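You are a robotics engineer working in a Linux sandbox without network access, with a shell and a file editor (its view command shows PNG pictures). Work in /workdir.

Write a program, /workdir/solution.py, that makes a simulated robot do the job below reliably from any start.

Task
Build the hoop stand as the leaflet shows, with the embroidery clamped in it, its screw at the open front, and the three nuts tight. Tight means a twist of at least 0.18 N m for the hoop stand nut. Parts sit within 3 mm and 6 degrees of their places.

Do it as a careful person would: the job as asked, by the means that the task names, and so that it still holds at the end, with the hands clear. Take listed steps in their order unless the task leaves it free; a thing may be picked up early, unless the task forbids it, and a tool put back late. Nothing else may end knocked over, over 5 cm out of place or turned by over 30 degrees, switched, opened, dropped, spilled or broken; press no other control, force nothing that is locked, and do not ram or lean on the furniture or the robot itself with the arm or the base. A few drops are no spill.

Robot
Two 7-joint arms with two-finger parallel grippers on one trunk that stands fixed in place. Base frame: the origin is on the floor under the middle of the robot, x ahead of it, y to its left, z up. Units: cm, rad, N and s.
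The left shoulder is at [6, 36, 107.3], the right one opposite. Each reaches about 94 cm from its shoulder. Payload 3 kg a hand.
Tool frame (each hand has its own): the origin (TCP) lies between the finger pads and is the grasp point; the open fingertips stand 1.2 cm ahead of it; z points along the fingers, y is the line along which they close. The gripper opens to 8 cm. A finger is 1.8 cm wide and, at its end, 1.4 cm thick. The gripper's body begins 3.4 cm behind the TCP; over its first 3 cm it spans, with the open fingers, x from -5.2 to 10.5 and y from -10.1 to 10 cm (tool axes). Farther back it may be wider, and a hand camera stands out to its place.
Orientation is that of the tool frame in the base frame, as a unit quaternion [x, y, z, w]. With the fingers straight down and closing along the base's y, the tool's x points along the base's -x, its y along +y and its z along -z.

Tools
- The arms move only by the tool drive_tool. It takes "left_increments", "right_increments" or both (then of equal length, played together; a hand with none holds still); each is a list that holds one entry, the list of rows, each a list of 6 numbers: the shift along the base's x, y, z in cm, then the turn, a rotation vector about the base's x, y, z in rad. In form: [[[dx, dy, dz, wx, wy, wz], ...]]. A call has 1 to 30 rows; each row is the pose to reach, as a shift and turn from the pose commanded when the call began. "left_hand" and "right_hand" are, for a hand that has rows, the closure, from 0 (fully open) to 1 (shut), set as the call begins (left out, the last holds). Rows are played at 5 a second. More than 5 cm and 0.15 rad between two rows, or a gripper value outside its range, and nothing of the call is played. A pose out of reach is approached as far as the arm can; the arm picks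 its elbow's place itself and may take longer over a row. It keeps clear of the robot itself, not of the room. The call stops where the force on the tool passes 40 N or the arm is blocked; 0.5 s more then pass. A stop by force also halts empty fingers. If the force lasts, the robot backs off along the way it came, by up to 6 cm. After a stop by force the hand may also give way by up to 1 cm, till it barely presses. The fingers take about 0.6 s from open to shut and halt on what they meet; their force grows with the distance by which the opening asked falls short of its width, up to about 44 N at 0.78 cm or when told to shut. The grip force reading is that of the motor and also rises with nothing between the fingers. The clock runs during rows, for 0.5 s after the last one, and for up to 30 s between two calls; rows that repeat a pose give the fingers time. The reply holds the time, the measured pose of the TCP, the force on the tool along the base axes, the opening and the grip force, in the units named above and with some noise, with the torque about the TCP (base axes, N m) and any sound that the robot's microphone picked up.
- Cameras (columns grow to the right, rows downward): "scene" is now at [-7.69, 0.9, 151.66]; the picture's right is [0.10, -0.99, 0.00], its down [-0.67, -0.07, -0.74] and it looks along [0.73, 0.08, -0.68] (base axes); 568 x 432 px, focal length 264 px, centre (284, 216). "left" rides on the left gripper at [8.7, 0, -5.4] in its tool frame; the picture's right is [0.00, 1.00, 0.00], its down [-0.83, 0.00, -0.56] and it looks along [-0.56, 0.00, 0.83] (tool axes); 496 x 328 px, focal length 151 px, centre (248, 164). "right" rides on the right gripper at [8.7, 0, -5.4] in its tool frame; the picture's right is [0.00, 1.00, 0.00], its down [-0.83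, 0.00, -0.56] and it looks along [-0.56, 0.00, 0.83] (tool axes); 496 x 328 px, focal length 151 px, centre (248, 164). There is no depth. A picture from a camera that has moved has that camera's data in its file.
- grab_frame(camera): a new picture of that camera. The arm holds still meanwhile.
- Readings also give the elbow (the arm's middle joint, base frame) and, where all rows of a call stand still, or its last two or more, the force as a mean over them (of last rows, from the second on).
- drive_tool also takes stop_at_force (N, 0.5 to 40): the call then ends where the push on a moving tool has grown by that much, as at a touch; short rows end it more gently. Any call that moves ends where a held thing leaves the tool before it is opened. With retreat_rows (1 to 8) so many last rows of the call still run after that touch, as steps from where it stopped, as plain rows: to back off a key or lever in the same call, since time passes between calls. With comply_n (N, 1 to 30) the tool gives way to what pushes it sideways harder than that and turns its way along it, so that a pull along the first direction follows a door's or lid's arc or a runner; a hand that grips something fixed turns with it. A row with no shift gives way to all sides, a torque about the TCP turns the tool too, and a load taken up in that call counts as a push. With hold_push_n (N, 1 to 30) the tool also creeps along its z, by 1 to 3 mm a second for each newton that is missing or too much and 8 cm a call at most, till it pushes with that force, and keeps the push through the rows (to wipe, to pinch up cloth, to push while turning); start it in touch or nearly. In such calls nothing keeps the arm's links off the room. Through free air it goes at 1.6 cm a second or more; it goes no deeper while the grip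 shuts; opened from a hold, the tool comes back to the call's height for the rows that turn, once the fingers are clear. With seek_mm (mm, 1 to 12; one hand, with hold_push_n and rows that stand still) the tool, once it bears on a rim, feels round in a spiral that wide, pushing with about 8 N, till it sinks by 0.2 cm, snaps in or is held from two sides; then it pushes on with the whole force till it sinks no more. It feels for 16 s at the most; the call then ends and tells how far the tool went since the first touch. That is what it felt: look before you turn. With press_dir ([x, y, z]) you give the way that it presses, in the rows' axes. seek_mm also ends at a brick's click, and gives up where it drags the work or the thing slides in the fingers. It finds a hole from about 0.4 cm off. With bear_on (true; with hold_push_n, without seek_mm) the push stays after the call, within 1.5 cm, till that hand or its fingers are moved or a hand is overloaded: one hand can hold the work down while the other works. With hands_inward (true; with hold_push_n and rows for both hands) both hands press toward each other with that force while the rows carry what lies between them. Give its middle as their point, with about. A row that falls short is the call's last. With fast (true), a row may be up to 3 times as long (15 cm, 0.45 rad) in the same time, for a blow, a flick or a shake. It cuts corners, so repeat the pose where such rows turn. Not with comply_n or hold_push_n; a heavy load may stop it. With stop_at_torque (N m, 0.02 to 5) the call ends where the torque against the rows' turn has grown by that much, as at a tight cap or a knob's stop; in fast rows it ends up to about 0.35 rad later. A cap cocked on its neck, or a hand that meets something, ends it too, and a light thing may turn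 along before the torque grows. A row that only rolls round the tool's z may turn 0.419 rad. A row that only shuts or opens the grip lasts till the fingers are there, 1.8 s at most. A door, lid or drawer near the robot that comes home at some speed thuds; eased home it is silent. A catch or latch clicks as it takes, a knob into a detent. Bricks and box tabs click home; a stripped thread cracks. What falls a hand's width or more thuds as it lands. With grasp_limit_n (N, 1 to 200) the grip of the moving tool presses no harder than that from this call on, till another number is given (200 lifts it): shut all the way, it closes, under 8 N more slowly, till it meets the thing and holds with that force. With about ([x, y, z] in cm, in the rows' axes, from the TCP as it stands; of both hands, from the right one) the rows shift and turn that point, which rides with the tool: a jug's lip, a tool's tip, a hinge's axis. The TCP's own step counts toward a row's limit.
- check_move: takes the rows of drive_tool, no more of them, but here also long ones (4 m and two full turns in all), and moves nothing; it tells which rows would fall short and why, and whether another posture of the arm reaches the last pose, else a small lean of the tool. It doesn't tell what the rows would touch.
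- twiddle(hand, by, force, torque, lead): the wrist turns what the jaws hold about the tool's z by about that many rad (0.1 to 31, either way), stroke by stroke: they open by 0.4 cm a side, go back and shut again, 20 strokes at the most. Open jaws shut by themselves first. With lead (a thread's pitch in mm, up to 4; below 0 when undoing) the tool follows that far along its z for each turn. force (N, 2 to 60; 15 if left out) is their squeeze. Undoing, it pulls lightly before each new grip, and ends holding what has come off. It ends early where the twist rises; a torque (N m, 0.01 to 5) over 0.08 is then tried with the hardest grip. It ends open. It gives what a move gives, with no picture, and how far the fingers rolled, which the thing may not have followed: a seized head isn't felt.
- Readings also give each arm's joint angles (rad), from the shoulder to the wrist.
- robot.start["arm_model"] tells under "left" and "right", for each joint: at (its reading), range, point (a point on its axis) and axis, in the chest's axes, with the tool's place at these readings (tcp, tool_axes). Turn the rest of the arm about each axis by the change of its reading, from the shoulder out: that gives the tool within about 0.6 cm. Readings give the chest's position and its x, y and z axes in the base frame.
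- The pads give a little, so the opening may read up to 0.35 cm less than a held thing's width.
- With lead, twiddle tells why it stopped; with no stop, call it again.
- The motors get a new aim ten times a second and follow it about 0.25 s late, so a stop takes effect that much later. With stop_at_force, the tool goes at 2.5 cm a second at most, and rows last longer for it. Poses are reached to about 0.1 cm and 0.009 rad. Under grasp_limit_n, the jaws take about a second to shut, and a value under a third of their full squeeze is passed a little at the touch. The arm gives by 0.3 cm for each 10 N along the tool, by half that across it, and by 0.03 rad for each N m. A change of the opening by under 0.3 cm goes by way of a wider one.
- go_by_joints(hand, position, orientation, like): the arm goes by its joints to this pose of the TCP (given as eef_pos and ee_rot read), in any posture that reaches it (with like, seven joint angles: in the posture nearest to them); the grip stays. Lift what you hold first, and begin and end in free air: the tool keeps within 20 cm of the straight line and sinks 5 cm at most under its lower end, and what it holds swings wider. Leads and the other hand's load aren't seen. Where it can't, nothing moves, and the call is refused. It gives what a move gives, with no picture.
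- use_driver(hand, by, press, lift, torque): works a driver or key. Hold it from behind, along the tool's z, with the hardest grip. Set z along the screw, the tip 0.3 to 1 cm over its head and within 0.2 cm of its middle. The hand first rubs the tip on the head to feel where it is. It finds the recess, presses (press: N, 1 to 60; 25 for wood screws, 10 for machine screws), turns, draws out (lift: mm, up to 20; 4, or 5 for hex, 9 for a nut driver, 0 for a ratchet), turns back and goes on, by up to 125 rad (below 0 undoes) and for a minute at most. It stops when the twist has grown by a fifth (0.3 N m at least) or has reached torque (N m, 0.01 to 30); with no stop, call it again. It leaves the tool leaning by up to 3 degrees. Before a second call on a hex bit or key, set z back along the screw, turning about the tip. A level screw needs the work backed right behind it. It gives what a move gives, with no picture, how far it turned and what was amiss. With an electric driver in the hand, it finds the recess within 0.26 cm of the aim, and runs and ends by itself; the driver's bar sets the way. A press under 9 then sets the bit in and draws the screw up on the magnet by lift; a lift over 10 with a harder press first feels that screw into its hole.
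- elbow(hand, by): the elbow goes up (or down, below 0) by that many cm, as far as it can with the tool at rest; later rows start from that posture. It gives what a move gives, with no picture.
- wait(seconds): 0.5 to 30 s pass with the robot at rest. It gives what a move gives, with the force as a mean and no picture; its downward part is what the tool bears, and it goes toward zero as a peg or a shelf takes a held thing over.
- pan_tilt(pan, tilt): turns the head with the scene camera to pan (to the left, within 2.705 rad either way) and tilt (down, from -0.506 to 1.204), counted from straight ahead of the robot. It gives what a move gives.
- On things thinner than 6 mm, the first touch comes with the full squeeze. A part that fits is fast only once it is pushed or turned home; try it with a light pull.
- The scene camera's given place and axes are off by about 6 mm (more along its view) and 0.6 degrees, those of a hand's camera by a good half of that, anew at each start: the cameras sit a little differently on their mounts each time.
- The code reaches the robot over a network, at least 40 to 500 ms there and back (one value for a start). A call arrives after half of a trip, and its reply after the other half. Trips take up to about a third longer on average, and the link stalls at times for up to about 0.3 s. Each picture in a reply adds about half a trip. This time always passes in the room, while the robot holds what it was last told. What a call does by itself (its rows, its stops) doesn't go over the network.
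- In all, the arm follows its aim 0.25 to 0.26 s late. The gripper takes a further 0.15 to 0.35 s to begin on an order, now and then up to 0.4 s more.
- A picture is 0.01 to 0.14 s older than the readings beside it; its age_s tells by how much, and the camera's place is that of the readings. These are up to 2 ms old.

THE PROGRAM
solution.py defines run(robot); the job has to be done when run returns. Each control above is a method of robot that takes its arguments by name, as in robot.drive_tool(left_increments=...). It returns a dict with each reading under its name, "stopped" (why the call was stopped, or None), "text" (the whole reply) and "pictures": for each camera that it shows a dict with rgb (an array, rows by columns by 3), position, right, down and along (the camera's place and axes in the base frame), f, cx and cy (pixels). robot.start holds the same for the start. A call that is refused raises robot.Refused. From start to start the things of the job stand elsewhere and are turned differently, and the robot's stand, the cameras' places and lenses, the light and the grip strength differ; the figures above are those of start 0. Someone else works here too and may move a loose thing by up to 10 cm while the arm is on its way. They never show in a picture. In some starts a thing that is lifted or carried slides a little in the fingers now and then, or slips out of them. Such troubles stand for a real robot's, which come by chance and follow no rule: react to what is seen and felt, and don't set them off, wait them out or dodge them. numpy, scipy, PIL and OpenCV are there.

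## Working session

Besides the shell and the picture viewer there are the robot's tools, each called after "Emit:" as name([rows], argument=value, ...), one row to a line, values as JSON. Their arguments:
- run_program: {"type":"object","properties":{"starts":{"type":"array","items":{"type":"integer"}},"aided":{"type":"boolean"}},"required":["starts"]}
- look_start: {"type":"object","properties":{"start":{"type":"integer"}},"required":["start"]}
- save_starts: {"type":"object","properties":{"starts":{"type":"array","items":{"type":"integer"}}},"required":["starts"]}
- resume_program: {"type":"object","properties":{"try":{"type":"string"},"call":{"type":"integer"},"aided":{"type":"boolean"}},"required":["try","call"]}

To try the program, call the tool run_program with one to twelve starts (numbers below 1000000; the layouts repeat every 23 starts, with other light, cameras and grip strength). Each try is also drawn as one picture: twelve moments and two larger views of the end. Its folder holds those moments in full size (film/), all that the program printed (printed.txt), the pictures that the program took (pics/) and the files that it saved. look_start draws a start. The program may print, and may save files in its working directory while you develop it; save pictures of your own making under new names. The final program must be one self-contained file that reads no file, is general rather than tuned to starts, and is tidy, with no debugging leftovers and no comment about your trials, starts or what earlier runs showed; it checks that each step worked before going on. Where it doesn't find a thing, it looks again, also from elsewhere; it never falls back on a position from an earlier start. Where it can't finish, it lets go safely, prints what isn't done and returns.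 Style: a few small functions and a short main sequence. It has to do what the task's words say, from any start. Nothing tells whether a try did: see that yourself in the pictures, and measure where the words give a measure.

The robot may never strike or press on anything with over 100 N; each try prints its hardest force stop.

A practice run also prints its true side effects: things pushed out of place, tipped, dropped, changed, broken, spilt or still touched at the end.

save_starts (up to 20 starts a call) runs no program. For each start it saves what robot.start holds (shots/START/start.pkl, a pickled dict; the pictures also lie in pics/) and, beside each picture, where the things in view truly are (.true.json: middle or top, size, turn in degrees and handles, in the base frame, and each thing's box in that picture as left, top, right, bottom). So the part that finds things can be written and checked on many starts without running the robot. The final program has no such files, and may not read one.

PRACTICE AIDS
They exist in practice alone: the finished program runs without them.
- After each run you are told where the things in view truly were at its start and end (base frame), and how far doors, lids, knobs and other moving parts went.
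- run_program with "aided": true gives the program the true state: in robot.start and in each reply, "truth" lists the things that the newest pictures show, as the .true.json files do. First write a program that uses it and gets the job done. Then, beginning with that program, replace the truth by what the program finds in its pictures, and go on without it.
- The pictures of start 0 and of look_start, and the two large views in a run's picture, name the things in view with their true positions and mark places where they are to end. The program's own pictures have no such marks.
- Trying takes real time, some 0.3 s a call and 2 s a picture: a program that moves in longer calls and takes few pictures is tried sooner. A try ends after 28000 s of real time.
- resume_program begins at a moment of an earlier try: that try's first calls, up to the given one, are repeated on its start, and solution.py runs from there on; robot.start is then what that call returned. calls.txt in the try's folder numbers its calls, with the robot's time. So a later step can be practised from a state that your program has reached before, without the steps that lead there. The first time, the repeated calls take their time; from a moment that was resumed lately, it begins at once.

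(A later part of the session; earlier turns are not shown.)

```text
                                    ~~~~~~~~~~^^^^^^^^^^^^^^^^^^^^^^^^^^^^^
  File "solution.py", line 1200, in fetch
    self.take(part, *plan)
    ~~~~~~~~~^^^^^^^^^^^^^
  File "solution.py", line 1046, in take
    arm.hold = self.close_in(arm, kind, target) @ inv(target) @ part.pose
               ~~~~~~~~~~~~~^^^^^^^^^^^^^^^^^^^
  File "solution.py", line 1025, in close_in
    return self.pinch(arm, kind, target)
           ~~~~~~~~~~^^^^^^^^^^^^^^^^^^^
  File "solution.py", line 1028, in pinch
    arm.settle(target)
    ~~~~~~~~~~^^^^^^^^
  File "solution.py", line 298, in settle
    DBG('settle', moved(goal - self.pose, np.array([point]))[0])
    ~~~^^^^^^^^^^^^^^^^^^^^^^^^^^^^^^^^^^^^^^^^^^^^^^^^^^^^^^^^^
  File "solution.py", line 1372, in DBG
    elif what=='settle': R.st=getattr(R,'st','')+' %.0f'%(100*norm(a[0]))
                              ~~~~~~~~~~~~~~~~~~^~~~~~~~~~~~~~~~~~~~~~~~~
TypeError: unsupported operand type(s) for +: 'function' and 'str'

start 27: the program crashed; ended at 120 s after 44 calls; force stops 0; side effects: none; picture: runs/021_start27/film.png
truly, at the start (base frame, cm): hoop stand base middle [83.7, 2.5, 76.0], turned -90.0 degrees; walnut leg middle [65.5, 36.0, 81.6], turned -90.0 degrees; walnut leg middle [65.5, 31.0, 81.6], turned -90.0 degrees; walnut leg middle [65.5, 26.0, 81.6], turned -90.0 degrees; hoop seat ring middle [78.4, 37.7, 76.6], turned -82.0 degrees; beaded embroidery hoop middle [83.1, -24.0, 75.7], turned 92.0 degrees; walnut clamp disc middle [65.5, 19.3, 76.0], turned -90.0 degrees; walnut clamp disc middle [65.5, 12.7, 76.0], turned -90.0 degrees; walnut clamp disc middle [65.5, 6.1, 76.0], turned -90.0 degrees; brass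 spool pin middle [65.5, -16.7, 78.1], turned -90.0 degrees; purple nylon reel middle [71.2, 0.1, 76.9], turned -28.0 degrees; brass spool pin middle [65.5, -20.7, 78.1], turned -90.0 degrees; blue nylon reel middle [78.0, -35.9, 76.9], turned -150.0 degrees; hoop stand nut middle [65.5, -0.3, 75.7], turned -90.0 degrees; hoop stand nut middle [65.5, -5.9, 75.7], turned -90.0 degrees; hoop stand nut middle [65.5, -11.5, 75.7], turned -90.0 degrees
truly, at the end (base frame, cm): hoop stand base middle [83.7, 2.5, 76.0], turned -90.0 degrees; walnut leg middle [65.5, 36.0, 81.6], turned -90.0 degrees; walnut leg middle [65.5, 31.0, 81.6], turned -90.0 degrees; walnut leg middle [65.5, 26.0, 81.6], turned -90.0 degrees; hoop seat ring middle [78.4, 37.7, 76.6], turned -82.0 degrees; beaded embroidery hoop middle [83.1, -24.0, 75.7], turned 92.0 degrees; walnut clamp disc middle [65.5, 19.3, 76.0], turned -90.0 degrees; walnut clamp disc middle [65.5, 12.7, 76.0], turned -90.0 degrees; walnut clamp disc middle [65.5, 6.1, 76.0], turned -90.0 degrees; brass spool pin middle [65.5, -16.7, 78.1], turned -90.0 degrees; purple nylon reel middle [71.2, 0.1, 76.9], turned -28.0 degrees; brass spool pin middle [65.5, -20.7, 78.1], turned -90.0 degrees; blue nylon reel middle [78.0, -35.9, 76.9], turned -150.0 degrees; hoop stand nut middle [65.5, -0.3, 75.7], turned -90.0 degrees; hoop stand nut middle [65.5, -5.9, 75.7], turned -90.0 degrees; hoop stand nut middle [65.5, -11.5, 75.7], turned -90.0 degrees
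part.pose
               ~~~~~~~~~~~~~^^^^^^^^^^^^^^^^^^^
  File "solution.py", line 1025, in close_in
    return self.pinch(arm, kind, target)
           ~~~~~~~~~~^^^^^^^^^^^^^^^^^^^
  File "solution.py", line 1028, in pinch
    arm.settle(target)
    ~~~~~~~~~~^^^^^^^^
  File "solution.py", line 298, in settle
    DBG('settle', moved(goal - self.pose, np.array([point]))[0])
    ~~~^^^^^^^^^^^^^^^^^^^^^^^^^^^^^^^^^^^^^^^^^^^^^^^^^^^^^^^^^
  File "solution.py", line 1372, in DBG
    elif what=='settle': R.st=getattr(R,'st','')+' %.0f'%(100*norm(a[0]))
                              ~~~~~~~~~~~~~~~~~~^~~~~~~~~~~~~~~~~~~~~~~~~
TypeError: unsupported operand type(s) for +: 'function' and 'str'

Traceback (most recent call last):
  File "solution.py", line 1382, in run
    try: _run(REC[0])
         ~~~~^^^^^^^^
  File "solution.py", line 1300, in run
    job.add_next_part()
    ~~~~~~~~~~~~~~~~~^^
  File "solution.py", line 1211, in add_next_part
    self.draw_base_near(PIN_HOLES if kind in (PIN, PURPLE, BLUE) else MORTISES)
    ~~~~~~~~~~~~~~~~~~~^^^^^^^^^^^^^^^^^^^^^^^^^^^^^^^^^^^^^^^^^^^^^^^^^^^^^^^^
  File "solution.py", line 1180, in draw_base_near
    if not self.park(part, self.base.pose, lambda there: gap(swept, [there]).min() > 1.5):
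           ~~~~~~~~~^^^^^^^^^^^^^^^^^^^^^^^^^^^^^^^^^^^^^^^^^^^^^^^^^^^^^^^^^^^^^^^^^^^^^
  File "solution.py", line 1131, in park
    self.take(part, *plan)
    ~~~~~~~~~^^^^^^^^^^^^^
  File "solution.py", line 1046, in take
    arm.hold = self.close_in(arm, kind, target) @ inv(target) @ part.pose
               ~~~~~~~~~~~~~^^^^^^^^^^^^^^^^^^^
  File "solution.py", line 1025, in close_in
    return self.pinch(arm, kind, target)
           ~~~~~~~~~~^^^^^^^^^^^^^^^^^^^
  File "solution.py", line 1028, in pinch
    arm.settle(target)
    ~~~~~~~~~~^^^^^^^^
  File "solution.py", line 298, in settle
    DBG('settle', moved(goal - self.pose, np.array([point]))[0])
    ~~~^^^^^^^^^^^^^^^^^^^^^^^^^^^^^^^^^^^^^^^^^^^^^^^^^^^^^^^^^
  File "solution.py", line 1372, in DBG
    elif what=='settle': R.st=getattr(R,'st','')+' %.0f'%(100*norm(a[0]))
                              ~~~~~~~~~~~~~~~~~~^~~~~~~~~~~~~~~~~~~~~~~~~
TypeError: unsupported operand type(s) for +: 'function' and 'str'

start 30: the program crashed; ended at 207 s after 77 calls; force stops 0; side effects: none; picture: runs/021_start30/film.png
truly, at the start (base frame, cm): hoop stand base middle [79.8, -9.6, 76.0], turned -98.0 degrees; walnut leg middle [65.5, 26.0, 81.6], turned -90.0 degrees; walnut leg middle [65.5, 21.0, 81.6], turned -90.0 degrees; walnut leg middle [65.5, 16.0, 81.6], turned -90.0 degrees; hoop seat ring middle [78.7, 14.2, 77.0], turned 0.0 degrees; beaded embroidery hoop middle [82.2, -32.5, 75.7], turned -90.0 degrees; walnut clamp disc middle [65.5, 9.3, 76.0], turned -90.0 degrees; walnut clamp disc middle [65.5, 2.7, 76.0], turned -90.0 degrees; walnut clamp disc middle [65.5, -3.9, 76.0], turned -90.0 degrees; brass spool pin middle [65.5, -26.7, 78.1], turned -90.0 degrees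; purple nylon reel middle [61.4, -44.7, 76.9], turned -58.0 degrees; brass spool pin middle [65.5, -30.7, 78.1], turned -90.0 degrees; blue nylon reel middle [66.4, -48.6, 75.9], turned 135.0 degrees; hoop stand nut middle [64.0, -8.8, 75.7], turned -26.0 degrees; hoop stand nut middle [65.5, -15.9, 75.7], turned -90.0 degrees; hoop stand nut middle [65.5, -21.5, 75.7], turned -90.0 degrees
truly, at the end (base frame, cm): hoop stand base middle [79.8, -9.6, 76.0], turned -98.0 degrees; walnut leg middle [65.5, 26.0, 81.6], turned -90.0 degrees; walnut leg middle [65.5, 21.0, 81.6], turned -90.0 degrees; walnut leg middle [65.5, 16.0, 81.6], turned -90.0 degrees; hoop seat ring middle [78.7, 14.2, 77.0], turned 0.0 degrees; beaded embroidery hoop middle [82.2, -32.5, 75.7], turned -90.0 degrees; walnut clamp disc middle [65.5, 9.3, 76.0], turned -90.0 degrees; walnut clamp disc middle [65.5, 2.7, 76.0], turned -90.0 degrees; walnut clamp disc middle [65.5, -3.9, 76.0], turned -90.0 degrees; brass spool pin middle [65.5, -26.7, 78.1], turned -90.0 degrees; purple nylon reel middle [61.4, -44.7, 76.9], turned -58.0 degrees; brass spool pin middle [65.5, -30.7, 78.1], turned -90.0 degrees; blue nylon reel middle [66.4, -48.6, 75.9], turned 135.0 degrees; hoop stand nut middle [64.0, -8.8, 75.7], turned -26.0 degrees; hoop stand nut middle [65.5, -15.9, 75.7], turned -90.0 degrees; hoop stand nut middle [65.5, -21.5, 75.7], turned -90.0 degrees
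part.pose
               ~~~~~~~~~~~~~^^^^^^^^^^^^^^^^^^^
  File "solution.py", line 1025, in close_in
    return self.pinch(arm, kind, target)
           ~~~~~~~~~~^^^^^^^^^^^^^^^^^^^
  File "solution.py", line 1028, in pinch
    arm.settle(target)
    ~~~~~~~~~~^^^^^^^^
  File "solution.py", line 298, in settle
    DBG('settle', moved(goal - self.pose, np.array([point]))[0])
    ~~~^^^^^^^^^^^^^^^^^^^^^^^^^^^^^^^^^^^^^^^^^^^^^^^^^^^^^^^^^
  File "solution.py", line 1372, in DBG
    elif what=='settle': R.st=getattr(R,'st','')+' %.0f'%(100*norm(a[0]))
                              ~~~~~~~~~~~~~~~~~~^~~~~~~~~~~~~~~~~~~~~~~~~
TypeError: unsupported operand type(s) for +: 'function' and 'str'

Traceback (most recent call last):
  File "solution.py", line 1382, in run
    try: _run(REC[0])
         ~~~~^^^^^^^^
  File "solution.py", line 1300, in run
    job.add_next_part()
    ~~~~~~~~~~~~~~~~~^^
  File "solution.py", line 1211, in add_next_part
    self.draw_base_near(PIN_HOLES if kind in (PIN, PURPLE, BLUE) else MORTISES)
    ~~~~~~~~~~~~~~~~~~~^^^^^^^^^^^^^^^^^^^^^^^^^^^^^^^^^^^^^^^^^^^^^^^^^^^^^^^^
  File "solution.py", line 1180, in draw_base_near
    if not self.park(part, self.base.pose, lambda there: gap(swept, [there]).min() > 1.5):
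           ~~~~~~~~~^^^^^^^^^^^^^^^^^^^^^^^^^^^^^^^^^^^^^^^^^^^^^^^^^^^^^^^^^^^^^^^^^^^^^
  File "solution.py", line 1131, in park
    self.take(part, *plan)
    ~~~~~~~~~^^^^^^^^^^^^^
  File "solution.py", line 1046, in take
    arm.hold = self.close_in(arm, kind, target) @ inv(target) @ part.pose
               ~~~~~~~~~~~~~^^^^^^^^^^^^^^^^^^^
  File "solution.py", line 1025, in close_in
    return self.pinch(arm, kind, target)
           ~~~~~~~~~~^^^^^^^^^^^^^^^^^^^
  File "solution.py", line 1028, in pinch
    arm.settle(target)
    ~~~~~~~~~~^^^^^^^^
  File "solution.py", line 298, in settle
    DBG('settle', moved(goal - self.pose, np.array([point]))[0])
    ~~~^^^^^^^^^^^^^^^^^^^^^^^^^^^^^^^^^^^^^^^^^^^^^^^^^^^^^^^^^
  File "solution.py", line 1372, in DBG
    elif what=='settle': R.st=getattr(R,'st','')+' %.0f'%(100*norm(a[0]))
                              ~~~~~~~~~~~~~~~~~~^~~~~~~~~~~~~~~~~~~~~~~~~
TypeError: unsupported operand type(s) for +: 'function' and 'str'

start 31: the program crashed; ended at 158 s after 60 calls; force stops 0; side effects: none; picture: runs/021_start31/film.png
truly, at the start (base frame, cm): hoop stand base middle [83.9, -2.6, 76.0], turned -93.0 degrees; walnut leg middle [70.5, 31.0, 81.6], turned -90.0 degrees; walnut leg middle [70.5, 26.0, 81.6], turned -90.0 degrees; walnut leg middle [70.5, 21.0, 81.6], turned -90.0 degrees; hoop seat ring middle [86.9, 26.8, 76.5], turned -84.0 degrees; beaded embroidery hoop middle [87.2, -27.5, 75.7], turned -90.0 degrees; walnut clamp disc middle [70.5, 14.3, 76.0], turned -90.0 degrees; walnut clamp disc middle [70.5, 7.7, 76.0], turned -90.0 degrees; walnut clamp disc middle [70.5, 1.1, 76.0], turned -90.0 degrees; brass spool pin middle [70.5, -21.7, 78.1], turned -90.0 degrees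; purple nylon reel middle [81.1, -39.9, 76.9], turned 83.0 degrees; brass spool pin middle [70.5, -25.7, 78.1], turned -90.0 degrees; blue nylon reel middle [75.3, -43.6, 75.3], turned 170.0 degrees; hoop stand nut middle [70.5, -5.3, 75.7], turned -90.0 degrees; hoop stand nut middle [70.5, -10.9, 75.7], turned -90.0 degrees; hoop stand nut middle [70.5, -16.5, 75.7], turned -90.0 degrees
truly, at the end (base frame, cm): hoop stand base middle [82.4, -1.9, 76.0], turned -96.0 degrees; walnut leg middle [70.5, 31.0, 81.6], turned -90.0 degrees; walnut leg middle [70.5, 21.0, 81.6], turned -90.0 degrees; hoop seat ring middle [86.9, 26.8, 76.5], turned -84.0 degrees; beaded embroidery hoop middle [87.2, -27.5, 75.7], turned -90.0 degrees; walnut clamp disc middle [70.5, 7.7, 76.0], turned -90.0 degrees; walnut clamp disc middle [70.5, 1.1, 76.0], turned -90.0 degrees; brass spool pin middle [70.5, -21.7, 78.1], turned -90.0 degrees; purple nylon reel middle [81.1, -39.9, 76.9], turned 83.0 degrees; brass spool pin middle [70.5, -25.7, 78.1], turned -90.0 degrees; blue nylon reel middle [75.3, -43.6, 75.3], turned 170.0 degrees; hoop stand nut middle [70.5, -5.3, 75.7], turned -90.0 degrees; hoop stand nut middle [70.5, -10.9, 75.7], turned -90.0 degrees; hoop stand nut middle [70.5, -16.5, 75.7], turned -90.0 degrees; green bead board middle [81.0, -2.5, 75.2], turned -90.0 degrees; hoop stand leaflet middle [108.9, -5.7, 87.3], turned -87.0 degrees
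part.pose
               ~~~~~~~~~~~~~^^^^^^^^^^^^^^^^^^^
  File "solution.py", line 1025, in close_in
    return self.pinch(arm, kind, target)
           ~~~~~~~~~~^^^^^^^^^^^^^^^^^^^
  File "solution.py", line 1028, in pinch
    arm.settle(target)
    ~~~~~~~~~~^^^^^^^^
  File "solution.py", line 298, in settle
    DBG('settle', moved(goal - self.pose, np.array([point]))[0])
    ~~~^^^^^^^^^^^^^^^^^^^^^^^^^^^^^^^^^^^^^^^^^^^^^^^^^^^^^^^^^
  File "solution.py", line 1372, in DBG
    elif what=='settle': R.st=getattr(R,'st','')+' %.0f'%(100*norm(a[0]))
                              ~~~~~~~~~~~~~~~~~~^~~~~~~~~~~~~~~~~~~~~~~~~
TypeError: unsupported operand type(s) for +: 'function' and 'str'

Traceback (most recent call last):
  File "solution.py", line 1382, in run
    try: _run(REC[0])
         ~~~~^^^^^^^^
  File "solution.py", line 1300, in run
    job.add_next_part()
    ~~~~~~~~~~~~~~~~~^^
  File "solution.py", line 1217, in add_next_part
    self.build_in(self.carrier() or self.fetch(kind, self.base.pose @ slot), slot)
                                    ~~~~~~~~~~^^^^^^^^^^^^^^^^^^^^^^^^^^^^^
  File "solution.py", line 1200, in fetch
    self.take(part, *plan)
    ~~~~~~~~~^^^^^^^^^^^^^
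  File "solution.py", line 1046, in take
    arm.hold = self.close_in(arm, kind, target) @ inv(target) @ part.pose
               ~~~~~~~~~~~~~^^^^^^^^^^^^^^^^^^^
  File "solution.py", line 1025, in close_in
    return self.pinch(arm, kind, target)
           ~~~~~~~~~~^^^^^^^^^^^^^^^^^^^
  File "solution.py", line 1028, in pinch
    arm.settle(target)
    ~~~~~~~~~~^^^^^^^^
  File "solution.py", line 298, in settle
    DBG('settle', moved(goal - self.pose, np.array([point]))[0])
    ~~~^^^^^^^^^^^^^^^^^^^^^^^^^^^^^^^^^^^^^^^^^^^^^^^^^^^^^^^^^
  File "solution.py", line 1372, in DBG
    elif what=='settle': R.st=getattr(R,'st','')+' %.0f'%(100*norm(a[0]))
                              ~~~~~~~~~~~~~~~~~~^~~~~~~~~~~~~~~~~~~~~~~~~
TypeError: unsupported operand type(s) for +: 'function' and 'str'

start 35: the program crashed; ended at 105 s after 44 calls; force stops 0; side effects: none; picture: runs/021_start35/film.png
truly, at the start (base frame, cm): hoop stand base middle [79.4, 15.4, 76.0], turned 80.0 degrees; walnut leg middle [65.5, 46.0, 81.6], turned -90.0 degrees; walnut leg middle [65.5, 41.0, 81.6], turned -90.0 degrees; walnut leg middle [65.5, 36.0, 81.6], turned -90.0 degrees; hoop seat ring middle [79.9, 46.0, 76.5], turned 25.0 degrees; beaded embroidery hoop middle [81.6, -10.8, 75.7], turned -98.0 degrees; walnut clamp disc middle [65.5, 29.3, 76.0], turned -90.0 degrees; walnut clamp disc middle [65.5, 22.7, 76.0], turned -90.0 degrees; walnut clamp disc middle [65.5, 16.1, 76.0], turned -90.0 degrees; brass spool pin middle [65.5, -6.7, 78.1], turned -90.0 degrees; purple nylon reel middle [64.6, -18.5, 76.9], turned 129.0 degrees; brass spool pin middle [65.5, -10.7, 78.1], turned -90.0 degrees; blue nylon reel middle [76.9, -29.9, 75.3], turned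 9.0 degrees; hoop stand nut middle [65.5, 9.7, 75.7], turned -90.0 degrees; hoop stand nut middle [65.5, 4.1, 75.7], turned -90.0 degrees; hoop stand nut middle [65.5, -1.5, 75.7], turned -90.0 degrees
truly, at the end (base frame, cm): hoop stand base middle [79.4, 15.4, 76.0], turned 80.0 degrees; walnut leg middle [65.5, 46.0, 81.6], turned -90.0 degrees; walnut leg middle [65.5, 41.0, 81.6], turned -90.0 degrees; walnut leg middle [65.5, 36.0, 81.6], turned -90.0 degrees; hoop seat ring middle [79.9, 46.0, 76.5], turned 25.0 degrees; beaded embroidery hoop middle [81.6, -10.8, 75.7], turned -98.0 degrees; walnut clamp disc middle [65.5, 29.3, 76.0], turned -90.0 degrees; walnut clamp disc middle [65.5, 22.7, 76.0], turned -90.0 degrees; walnut clamp disc middle [65.5, 16.1, 76.0], turned -90.0 degrees; brass spool pin middle [65.5, -6.7, 78.1], turned -90.0 degrees; purple nylon reel middle [64.6, -18.5, 76.9], turned 129.0 degrees; brass spool pin middle [65.5, -10.7, 78.1], turned -90.0 degrees; blue nylon reel middle [76.9, -29.9, 75.3], turned 9.0 degrees; hoop stand nut middle [65.5, 4.1, 75.7], turned -90.0 degrees; hoop stand nut middle [65.5, -1.5, 75.7], turned -90.0 degrees; green bead board middle [76.0, 12.5, 75.2], turned -90.0 degrees
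part.pose
               ~~~~~~~~~~~~~^^^^^^^^^^^^^^^^^^^
  File "solution.py", line 1025, in close_in
    return self.pinch(arm, kind, target)
           ~~~~~~~~~~^^^^^^^^^^^^^^^^^^^
  File "solution.py", line 1028, in pinch
    arm.settle(target)
    ~~~~~~~~~~^^^^^^^^
  File "solution.py", line 298, in settle
    DBG('settle', moved(goal - self.pose, np.array([point]))[0])
    ~~~^^^^^^^^^^^^^^^^^^^^^^^^^^^^^^^^^^^^^^^^^^^^^^^^^^^^^^^^^
  File "solution.py", line 1372, in DBG
    elif what=='settle': R.st=getattr(R,'st','')+' %.0f'%(100*norm(a[0]))
                              ~~~~~~~~~~~~~~~~~~^~~~~~~~~~~~~~~~~~~~~~~~~
TypeError: unsupported operand type(s) for +: 'function' and 'str'

Traceback (most recent call last):
  File "solution.py", line 1382, in run
    try: _run(REC[0])
         ~~~~^^^^^^^^
  File "solution.py", line 1300, in run
    job.add_next_part()
    ~~~~~~~~~~~~~~~~~^^
  File "solution.py", line 1217, in add_next_part
    self.build_in(self.carrier() or self.fetch(kind, self.base.pose @ slot), slot)
                                    ~~~~~~~~~~^^^^^^^^^^^^^^^^^^^^^^^^^^^^^
  File "solution.py", line 1200, in fetch
    self.take(part, *plan)
    ~~~~~~~~~^^^^^^^^^^^^^
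  File "solution.py", line 1046, in take
    arm.hold = self.close_in(arm, kind, target) @ inv(target) @ part.pose
               ~~~~~~~~~~~~~^^^^^^^^^^^^^^^^^^^
  File "solution.py", line 1025, in close_in
    return self.pinch(arm, kind, target)
           ~~~~~~~~~~^^^^^^^^^^^^^^^^^^^
  File "solution.py", line 1028, in pinch
    arm.settle(target)
    ~~~~~~~~~~^^^^^^^^
  File "solution.py", line 298, in settle
    DBG('settle', moved(goal - self.pose, np.array([point]))[0])
    ~~~^^^^^^^^^^^^^^^^^^^^^^^^^^^^^^^^^^^^^^^^^^^^^^^^^^^^^^^^^
  File "solution.py", line 1372, in DBG
    elif what=='settle': R.st=getattr(R,'st','')+' %.0f'%(100*norm(a[0]))
                              ~~~~~~~~~~~~~~~~~~^~~~~~~~~~~~~~~~~~~~~~~~~
TypeError: unsupported operand type(s) for +: 'function' and 'str'

start 36: the program ran to its end; ended at 581 s after 225 calls; force stops 0; side effects: none; picture: runs/021_start36/film.png
truly, at the start (base frame, cm): hoop stand base middle [83.7, 7.5, 76.0], turned -90.0 degrees; walnut leg middle [65.5, 41.0, 81.6], turned -90.0 degrees; walnut leg middle [65.5, 36.0, 81.6], turned -90.0 degrees; walnut leg middle [65.5, 31.0, 81.6], turned -90.0 degrees; hoop seat ring middle [79.3, 43.2, 76.2], turned -5.0 degrees; beaded embroidery hoop middle [82.2, -17.5, 75.7], turned -90.0 degrees; walnut clamp disc middle [65.5, 24.3, 76.0], turned -90.0 degrees; walnut clamp disc middle [65.5, 17.7, 76.0], turned -90.0 degrees; walnut clamp disc middle [65.5, 11.1, 76.0], turned -90.0 degrees; brass spool pin middle [65.5, -11.7, 78.1], turned -90.0 degrees; purple nylon reel middle [70.3, -10.4, 76.9], turned 20.0 degrees; brass spool pin middle [65.5, -15.7, 78.1], turned -90.0 degrees; blue nylon reel middle [80.5, -6.8, 76.9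], turned 126.0 degrees; hoop stand nut middle [65.5, 4.7, 75.7], turned -90.0 degrees; hoop stand nut middle [65.5, -0.9, 75.7], turned -90.0 degrees; hoop stand nut middle [65.5, -6.5, 75.7], turned -90.0 degrees
truly, at the end (base frame, cm): hoop stand base middle [83.7, 7.5, 76.0], turned -90.0 degrees; walnut leg middle [65.5, 41.0, 81.6], turned -90.0 degrees; walnut leg middle [65.5, 36.0, 81.6], turned -90.0 degrees; walnut leg middle [65.5, 31.0, 81.6], turned -90.0 degrees; hoop seat ring middle [79.3, 43.2, 76.2], turned -5.0 degrees; beaded embroidery hoop middle [82.2, -17.5, 75.7], turned -90.0 degrees; walnut clamp disc middle [65.5, 24.3, 76.0], turned -90.0 degrees; walnut clamp disc middle [65.5, 17.7, 76.0], turned -90.0 degrees; walnut clamp disc middle [65.5, 11.1, 76.0], turned -90.0 degrees; brass spool pin middle [65.5, -11.7, 78.1], turned -90.0 degrees; purple nylon reel middle [70.3, -10.4, 76.9], turned 20.0 degrees; brass spool pin middle [65.5, -15.7, 78.1], turned -90.0 degrees; blue nylon reel middle [80.5, -6.8, 76.9], turned 126.0 degrees; hoop stand nut middle [65.5, 4.7, 75.7], turned -90.0 degrees; hoop stand nut middle [65.5, -0.9, 75.7], turned -90.0 degrees; hoop stand nut middle [65.5, -6.5, 75.7], turned -90.0 degrees
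Looking again: the right hand has no free way
Looking again: the right hand has no free way
Looking again: the right hand has no free way
Looking again: the right hand has no free way
Looking again: the right hand has no free way
Looking again: the right hand has no free way
Not done: a pin is not built in; a pin is not built in; a purple reel is not built in; a blue reel is not built in; a leg is not built in; a leg is not built in; a leg is not built in; a seat ring is not built in; a hoop is not built in; a disc is not built in; a disc is not built in; a disc is not built in; a nut is not built in; a nut is not built in; a nut is not built in

start 37: the program crashed; ended at 108 s after 42 calls; force stops 0; side effects: none; picture: runs/021_start37/film.png
truly, at the start (base frame, cm): hoop stand base middle [88.7, -7.5, 76.0], turned -90.0 degrees; walnut leg middle [70.5, 26.0, 81.6], turned -90.0 degrees; walnut leg middle [70.5, 21.0, 81.6], turned -90.0 degrees; walnut leg middle [70.5, 16.0, 81.6], turned -90.0 degrees; hoop seat ring middle [84.1, 22.2, 77.0], turned -94.0 degrees; beaded embroidery hoop middle [87.2, -32.5, 75.7], turned -90.0 degrees; walnut clamp disc middle [70.5, 9.3, 76.0], turned -90.0 degrees; walnut clamp disc middle [70.5, 2.7, 76.0], turned -90.0 degrees; walnut clamp disc middle [70.5, -3.9, 76.0], turned -90.0 degrees; brass spool pin middle [70.5, -26.7, 78.1], turned -90.0 degrees; purple nylon reel middle [77.1, -11.2, 76.9], turned 82.0 degrees; brass spool pin middle [70.5, -30.7, 78.1], turned -90.0 degrees; blue nylon reel middle [65.8, -36.6, 76.9], turned 52.0 degrees; hoop stand nut middle [70.5, -10.3, 75.7], turned -90.0 degrees; hoop stand nut middle [70.5, -15.9, 75.7], turned -90.0 degrees; hoop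 stand nut middle [70.5, -21.5, 75.7], turned -90.0 degrees
truly, at the end (base frame, cm): hoop stand base middle [88.7, -7.5, 76.0], turned -90.0 degrees; walnut leg middle [70.5, 26.0, 81.6], turned -90.0 degrees; walnut leg middle [70.5, 21.0, 81.6], turned -90.0 degrees; walnut leg middle [70.5, 16.0, 81.6], turned -90.0 degrees; hoop seat ring middle [84.1, 22.2, 77.0], turned -94.0 degrees; beaded embroidery hoop middle [87.2, -32.5, 75.7], turned -90.0 degrees; walnut clamp disc middle [70.5, 9.3, 76.0], turned -90.0 degrees; walnut clamp disc middle [70.5, 2.7, 76.0], turned -90.0 degrees; walnut clamp disc middle [70.5, -3.9, 76.0], turned -90.0 degrees; brass spool pin middle [70.5, -26.7, 78.1], turned -90.0 degrees; purple nylon reel middle [77.1, -11.2, 76.9], turned 82.0 degrees; brass spool pin middle [70.5, -30.7, 78.1], turned -90.0 degrees; blue nylon reel middle [65.8, -36.6, 76.9], turned 52.0 degrees; hoop stand nut middle [70.5, -10.3, 75.7], turned -90.0 degrees; hoop stand nut middle [70.5, -15.9, 75.7], turned -90.0 degrees; hoop stand nut middle [70.5, -21.5, 75.7], turned -90.0 degrees
part.pose
               ~~~~~~~~~~~~~^^^^^^^^^^^^^^^^^^^
  File "solution.py", line 1025, in close_in
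    return self.pinch(arm, kind, target)
           ~~~~~~~~~~^^^^^^^^^^^^^^^^^^^
  File "solution.py", line 1028, in pinch
    arm.settle(target)
    ~~~~~~~~~~^^^^^^^^
  File "solution.py", line 298, in settle
    DBG('settle', moved(goal - self.pose, np.array([point]))[0])
    ~~~^^^^^^^^^^^^^^^^^^^^^^^^^^^^^^^^^^^^^^^^^^^^^^^^^^^^^^^^^
  File "solution.py", line 1372, in DBG
    elif what=='settle': R.st=getattr(R,'st','')+' %.0f'%(100*norm(a[0]))
                              ~~~~~~~~~~~~~~~~~~^~~~~~~~~~~~~~~~~~~~~~~~~
TypeError: unsupported operand type(s) for +: 'function' and 'str'

Traceback (most recent call last):
  File "solution.py", line 1382, in run
    try: _run(REC[0])
         ~~~~^^^^^^^^
  File "solution.py", line 1300, in run
    job.add_next_part()
    ~~~~~~~~~~~~~~~~~^^
  File "solution.py", line 1211, in add_next_part
    self.draw_base_near(PIN_HOLES if kind in (PIN, PURPLE, BLUE) else MORTISES)
    ~~~~~~~~~~~~~~~~~~~^^^^^^^^^^^^^^^^^^^^^^^^^^^^^^^^^^^^^^^^^^^^^^^^^^^^^^^^
  File "solution.py", line 1180, in draw_base_near
    if not self.park(part, self.base.pose, lambda there: gap(swept, [there]).min() > 1.5):
           ~~~~~~~~~^^^^^^^^^^^^^^^^^^^^^^^^^^^^^^^^^^^^^^^^^^^^^^^^^^^^^^^^^^^^^^^^^^^^^
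  File "solution.py", line 1131, in park
    self.take(part, *plan)
    ~~~~~~~~~^^^^^^^^^^^^^
  File "solution.py", line 1046, in take
    arm.hold = self.close_in(arm, kind, target) @ inv(target) @ part.pose
               ~~~~~~~~~~~~~^^^^^^^^^^^^^^^^^^^
  File "solution.py", line 1025, in close_in
    return self.pinch(arm, kind, target)
           ~~~~~~~~~~^^^^^^^^^^^^^^^^^^^
  File "solution.py", line 1028, in pinch
    arm.settle(target)
    ~~~~~~~~~~^^^^^^^^
  File "solution.py", line 298, in settle
    DBG('settle', moved(goal - self.pose, np.array([point]))[0])
    ~~~^^^^^^^^^^^^^^^^^^^^^^^^^^^^^^^^^^^^^^^^^^^^^^^^^^^^^^^^^
  File "solution.py", line 1372, in DBG
    elif what=='settle': R.st=getattr(R,'st','')+' %.0f'%(100*norm(a[0]))
                              ~~~~~~~~~~~~~~~~~~^~~~~~~~~~~~~~~~~~~~~~~~~
TypeError: unsupported operand type(s) for +: 'function' and 'str'

start 38: the program crashed; ended at 175 s after 60 calls; force stops 0; side effects: none; picture: runs/021_start38/film.png
truly, at the start (base frame, cm): hoop stand base middle [88.1, 12.5, 76.0], turned -89.0 degrees; walnut leg middle [69.5, 45.9, 81.6], turned -89.0 degrees; walnut leg middle [69.6, 40.9, 81.6], turned -89.0 degrees; walnut leg middle [69.6, 35.9, 81.6], turned -89.0 degrees; hoop seat ring middle [83.1, 50.4, 76.3], turned -85.0 degrees; beaded embroidery hoop middle [86.8, -12.5, 75.7], turned -89.0 degrees; walnut clamp disc middle [69.7, 29.2, 76.0], turned -89.0 degrees; walnut clamp disc middle [69.8, 22.6, 76.0], turned -89.0 degrees; walnut clamp disc middle [69.8, 16.0, 76.0], turned -89.0 degrees; brass spool pin middle [70.1, -6.8, 78.1], turned -89.0 degrees; purple nylon reel middle [65.8, -24.1, 76.9], turned -156.0 degrees; brass spool pin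 middle [70.1, -10.8, 78.1], turned -89.0 degrees; blue nylon reel middle [70.8, -30.1, 75.9], turned -73.0 degrees; hoop stand nut middle [69.9, 9.6, 75.7], turned -89.0 degrees; hoop stand nut middle [70.0, 4.0, 75.7], turned -89.0 degrees; hoop stand nut middle [70.0, -1.6, 75.7], turned -89.0 degrees
truly, at the end (base frame, cm): hoop stand base middle [81.8, 16.6, 76.0], turned -90.0 degrees; beaded embroidery hoop middle [86.8, -12.5, 75.7], turned -89.0 degrees; walnut clamp disc middle [69.7, 29.2, 76.0], turned -89.0 degrees; walnut clamp disc middle [69.8, 22.6, 76.0], turned -89.0 degrees; walnut clamp disc middle [69.8, 16.0, 76.0], turned -89.0 degrees; brass spool pin middle [70.1, -6.8, 78.1], turned -89.0 degrees; purple nylon reel middle [65.8, -24.1, 76.9], turned -156.0 degrees; brass spool pin middle [70.1, -10.8, 78.1], turned -89.0 degrees; blue nylon reel middle [70.8, -30.1, 75.9], turned -73.0 degrees; hoop stand nut middle [69.9, 9.6, 75.7], turned -89.0 degrees; hoop stand nut middle [70.0, 4.0, 75.7], turned -89.0 degrees; hoop stand nut middle [70.0, -1.6, 75.7], turned -89.0 degrees; green bead board middle [80.4, 12.5, 75.2], turned -89.0 degrees
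part.pose
               ~~~~~~~~~~~~~^^^^^^^^^^^^^^^^^^^
  File "solution.py", line 1025, in close_in
    return self.pinch(arm, kind, target)
           ~~~~~~~~~~^^^^^^^^^^^^^^^^^^^
  File "solution.py", line 1028, in pinch
    arm.settle(target)
    ~~~~~~~~~~^^^^^^^^
  File "solution.py", line 298, in settle
    DBG('settle', moved(goal - self.pose, np.array([point]))[0])
    ~~~^^^^^^^^^^^^^^^^^^^^^^^^^^^^^^^^^^^^^^^^^^^^^^^^^^^^^^^^^
  File "solution.py", line 1372, in DBG
    elif what=='settle': R.st=getattr(R,'st','')+' %.0f'%(100*norm(a[0]))
                              ~~~~~~~~~~~~~~~~~~^~~~~~~~~~~~~~~~~~~~~~~~~
TypeError: unsupported operand type(s) for +: 'function' and 'str'

Traceback (most recent call last):
  File "solution.py", line 1382, in run
    try: _run(REC[0])
         ~~~~^^^^^^^^
  File "solution.py", line 1300, in run
    job.add_next_part()
    ~~~~~~~~~~~~~~~~~^^
  File "solution.py", line 1217, in add_next_part
    self.build_in(self.carrier() or self.fetch(kind, self.base.pose @ slot), slot)
                                    ~~~~~~~~~~^^^^^^^^^^^^^^^^^^^^^^^^^^^^^
  File "solution.py", line 1200, in fetch
    self.take(part, *plan)
    ~~~~~~~~~^^^^^^^^^^^^^
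  File "solution.py", line 1046, in take
    arm.hold = self.close_in(arm, kind, target) @ inv(target) @ part.pose
               ~~~~~~~~~~~~~^^^^^^^^^^^^^^^^^^^
  File "solution.py", line 1025, in close_in
    return self.pinch(arm, kind, target)
           ~~~~~~~~~~^^^^^^^^^^^^^^^^^^^
  File "solution.py", line 1028, in pinch
    arm.settle(target)
    ~~~~~~~~~~^^^^^^^^
  File "solution.py", line 298, in settle
    DBG('settle', moved(goal - self.pose, np.array([point]))[0])
    ~~~^^^^^^^^^^^^^^^^^^^^^^^^^^^^^^^^^^^^^^^^^^^^^^^^^^^^^^^^^
  File "solution.py", line 1372, in DBG
    elif what=='settle': R.st=getattr(R,'st','')+' %.0f'%(100*norm(a[0]))
                              ~~~~~~~~~~~~~~~~~~^~~~~~~~~~~~~~~~~~~~~~~~~
TypeError: unsupported operand type(s) for +: 'function' and 'str'

start 39: the program crashed; ended at 147 s after 60 calls; force stops 0; side effects: none; picture: runs/021_start39/film.png
truly, at the start (base frame, cm): hoop stand base middle [83.7, 2.5, 76.0], turned -90.0 degrees; walnut leg middle [65.5, 36.0, 81.6], turned -90.0 degrees; walnut leg middle [65.5, 31.0, 81.6], turned -90.0 degrees; walnut leg middle [65.5, 26.0, 81.6], turned -90.0 degrees; hoop seat ring middle [76.9, 37.2, 76.2], turned -90.0 degrees; beaded embroidery hoop middle [82.2, -22.5, 75.7], turned -90.0 degrees; walnut clamp disc middle [65.5, 19.3, 76.0], turned -90.0 degrees; walnut clamp disc middle [65.5, 12.7, 76.0], turned -90.0 degrees; walnut clamp disc middle [65.5, 6.1, 76.0], turned -90.0 degrees; brass spool pin middle [65.5, -16.7, 78.1], turned -90.0 degrees; purple nylon reel middle [63.1, -24.2, 76.9], turned -107.0 degrees; brass spool pin middle [65.5, -20.7, 78.1], turned -90.0 degrees; blue nylon reel middle [60.3, -39.9, 75.3],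 turned 171.0 degrees; hoop stand nut middle [65.5, -0.3, 75.7], turned -90.0 degrees; hoop stand nut middle [65.1, -4.4, 75.7], turned -168.0 degrees; hoop stand nut middle [65.5, -11.5, 75.7], turned -90.0 degrees
truly, at the end (base frame, cm): hoop stand base middle [77.8, 3.3, 76.0], turned -89.0 degrees; beaded embroidery hoop middle [82.2, -22.5, 75.7], turned -90.0 degrees; walnut clamp disc middle [65.5, 12.7, 76.0], turned -90.0 degrees; walnut clamp disc middle [65.5, 6.1, 76.0], turned -90.0 degrees; brass spool pin middle [65.5, -16.7, 78.1], turned -90.0 degrees; purple nylon reel middle [63.1, -24.2, 76.9], turned -107.0 degrees; brass spool pin middle [65.5, -20.7, 78.1], turned -90.0 degrees; blue nylon reel middle [60.3, -39.9, 75.3], turned 171.0 degrees; hoop stand nut middle [65.5, -0.3, 75.7], turned -90.0 degrees; hoop stand nut middle [65.1, -4.4, 75.7], turned -168.0 degrees; hoop stand nut middle [65.5, -11.5, 75.7], turned -90.0 degrees; green bead board middle [76.0, 2.5, 75.2], turned -90.0 degrees; hoop stand leaflet middle [103.8, 6.0, 87.3], turned -89.0 degrees
part.pose
               ~~~~~~~~~~~~~^^^^^^^^^^^^^^^^^^^
  File "solution.py", line 1025, in close_in
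    return self.pinch(arm, kind, target)
           ~~~~~~~~~~^^^^^^^^^^^^^^^^^^^
  File "solution.py", line 1028, in pinch
    arm.settle(target)
    ~~~~~~~~~~^^^^^^^^
  File "solution.py", line 298, in settle
    DBG('settle', moved(goal - self.pose, np.array([point]))[0])
    ~~~^^^^^^^^^^^^^^^^^^^^^^^^^^^^^^^^^^^^^^^^^^^^^^^^^^^^^^^^^
  File "solution.py", line 1372, in DBG
    elif what=='settle': R.st=getattr(R,'st','')+' %.0f'%(100*norm(a[0]))
                              ~~~~~~~~~~~~~~~~~~^~~~~~~~~~~~~~~~~~~~~~~~~
TypeError: unsupported operand type(s) for +: 'function' and 'str'

Traceback (most recent call last):
  File "solution.py", line 1382, in run
    try: _run(REC[0])
         ~~~~^^^^^^^^
  File "solution.py", line 1300, in run
    job.add_next_part()
    ~~~~~~~~~~~~~~~~~^^
  File "solution.py", line 1217, in add_next_part
    self.build_in(self.carrier() or self.fetch(kind, self.base.pose @ slot), slot)
                                    ~~~~~~~~~~^^^^^^^^^^^^^^^^^^^^^^^^^^^^^
  File "solution.py", line 1200, in fetch
    self.take(part, *plan)
    ~~~~~~~~~^^^^^^^^^^^^^
  File "solution.py", line 1046, in take
    arm.hold = self.close_in(arm, kind, target) @ inv(target) @ part.pose
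               ~~~~~~~~~~~~~^^^^^^^^^^^^^^^^^^^
  File "solution.py", line 1025, in close_in
    return self.pinch(arm, kind, target)
           ~~~~~~~~~~^^^^^^^^^^^^^^^^^^^
  File "solution.py", line 1028, in pinch
    arm.settle(target)
    ~~~~~~~~~~^^^^^^^^
  File "solution.py", line 298, in settle
    DBG('settle', moved(goal - self.pose, np.array([point]))[0])
    ~~~^^^^^^^^^^^^^^^^^^^^^^^^^^^^^^^^^^^^^^^^^^^^^^^^^^^^^^^^^
  File "solution.py", line 1372, in DBG
    elif what=='settle': R.st=getattr(R,'st','')+' %.0f'%(100*norm(a[0]))
                              ~~~~~~~~~~~~~~~~~~^~~~~~~~~~~~~~~~~~~~~~~~~
TypeError: unsupported operand type(s) for +: 'function' and 'str'

start 44: the program crashed; ended at 149 s after 60 calls; force stops 0; side effects: none; picture: runs/021_start44/film.png
truly, at the start (base frame, cm): hoop stand base middle [83.7, 7.5, 76.0], turned -90.0 degrees; walnut leg middle [65.5, 41.0, 81.6], turned -90.0 degrees; walnut leg middle [65.5, 36.0, 81.6], turned -90.0 degrees; walnut leg middle [65.5, 31.0, 81.6], turned -90.0 degrees; hoop seat ring middle [78.8, 44.5, 76.4], turned -163.0 degrees; beaded embroidery hoop middle [83.2, -14.0, 75.7], turned 4.0 degrees; walnut clamp disc middle [65.5, 24.3, 76.0], turned -90.0 degrees; walnut clamp disc middle [65.5, 17.7, 76.0], turned -90.0 degrees; walnut clamp disc middle [65.5, 11.1, 76.0], turned -90.0 degrees; brass spool pin middle [65.5, -11.7, 78.1], turned -90.0 degrees; purple nylon reel middle [81.0, -26.7, 76.9], turned 101.0 degrees; brass spool pin middle [65.5, -15.7, 78.1], turned -90.0 degrees; blue nylon reel middle [57.1, -28.0, 75.9], turned -91.0 degrees; hoop stand nut middle [66.4, 6.3, 75.7], turned -89.0 degrees; hoop stand nut middle [66.5, -2.1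, 75.7], turned 146.0 degrees; hoop stand nut middle [65.5, -6.5, 75.7], turned -90.0 degrees
truly, at the end (base frame, cm): hoop stand base middle [78.2, 7.0, 76.0], turned -89.0 degrees; walnut leg middle [65.5, 31.0, 81.6], turned -90.0 degrees; beaded embroidery hoop middle [83.2, -14.0, 75.7], turned 4.0 degrees; walnut clamp disc middle [65.5, 24.3, 76.0], turned -90.0 degrees; walnut clamp disc middle [65.5, 17.7, 76.0], turned -90.0 degrees; walnut clamp disc middle [65.5, 11.1, 76.0], turned -90.0 degrees; brass spool pin middle [65.5, -11.7, 78.1], turned -90.0 degrees; purple nylon reel middle [81.0, -26.7, 76.9], turned 101.0 degrees; brass spool pin middle [65.5, -15.7, 78.1], turned -90.0 degrees; blue nylon reel middle [57.1, -28.0, 75.9], turned -91.0 degrees; hoop stand nut middle [66.5, -2.1, 75.7], turned 146.0 degrees; hoop stand nut middle [65.5, -6.5, 75.7], turned -90.0 degrees; green bead board middle [76.0, 7.5, 75.2], turned -90.0 degrees; hoop stand leaflet middle [103.5, 11.0, 87.3], turned -89.0 degrees
part.pose
               ~~~~~~~~~~~~~^^^^^^^^^^^^^^^^^^^
  File "solution.py", line 1025, in close_in
    return self.pinch(arm, kind, target)
           ~~~~~~~~~~^^^^^^^^^^^^^^^^^^^
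  File "solution.py", line 1028, in pinch
    arm.settle(target)
    ~~~~~~~~~~^^^^^^^^
  File "solution.py", line 298, in settle
    DBG('settle', moved(goal - self.pose, np.array([point]))[0])
    ~~~^^^^^^^^^^^^^^^^^^^^^^^^^^^^^^^^^^^^^^^^^^^^^^^^^^^^^^^^^
  File "solution.py", line 1372, in DBG
    elif what=='settle': R.st=getattr(R,'st','')+' %.0f'%(100*norm(a[0]))
                              ~~~~~~~~~~~~~~~~~~^~~~~~~~~~~~~~~~~~~~~~~~~
TypeError: unsupported operand type(s) for +: 'function' and 'str'

Traceback (most recent call last):
  File "solution.py", line 1382, in run
    try: _run(REC[0])
         ~~~~^^^^^^^^
  File "solution.py", line 1300, in run
    job.add_next_part()
    ~~~~~~~~~~~~~~~~~^^
  File "solution.py", line 1217, in add_next_part
    self.build_in(self.carrier() or self.fetch(kind, self.base.pose @ slot), slot)
                                    ~~~~~~~~~~^^^^^^^^^^^^^^^^^^^^^^^^^^^^^
  File "solution.py", line 1200, in fetch
    self.take(part, *plan)
    ~~~~~~~~~^^^^^^^^^^^^^
  File "solution.py", line 1046, in take
    arm.hold = self.close_in(arm, kind, target) @ inv(target) @ part.pose
               ~~~~~~~~~~~~~^^^^^^^^^^^^^^^^^^^
  File "solution.py", line 1025, in close_in
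    return self.pinch(arm, kind, target)
           ~~~~~~~~~~^^^^^^^^^^^^^^^^^^^
  File "solution.py", line 1028, in pinch
    arm.settle(target)
    ~~~~~~~~~~^^^^^^^^
  File "solution.py", line 298, in settle
    DBG('settle', moved(goal - self.pose, np.array([point]))[0])
    ~~~^^^^^^^^^^^^^^^^^^^^^^^^^^^^^^^^^^^^^^^^^^^^^^^^^^^^^^^^^
  File "solution.py", line 1372, in DBG
    elif what=='settle': R.st=getattr(R,'st','')+' %.0f'%(100*norm(a[0]))
                              ~~~~~~~~~~~~~~~~~~^~~~~~~~~~~~~~~~~~~~~~~~~
TypeError: unsupported operand type(s) for +: 'function' and 'str'
```

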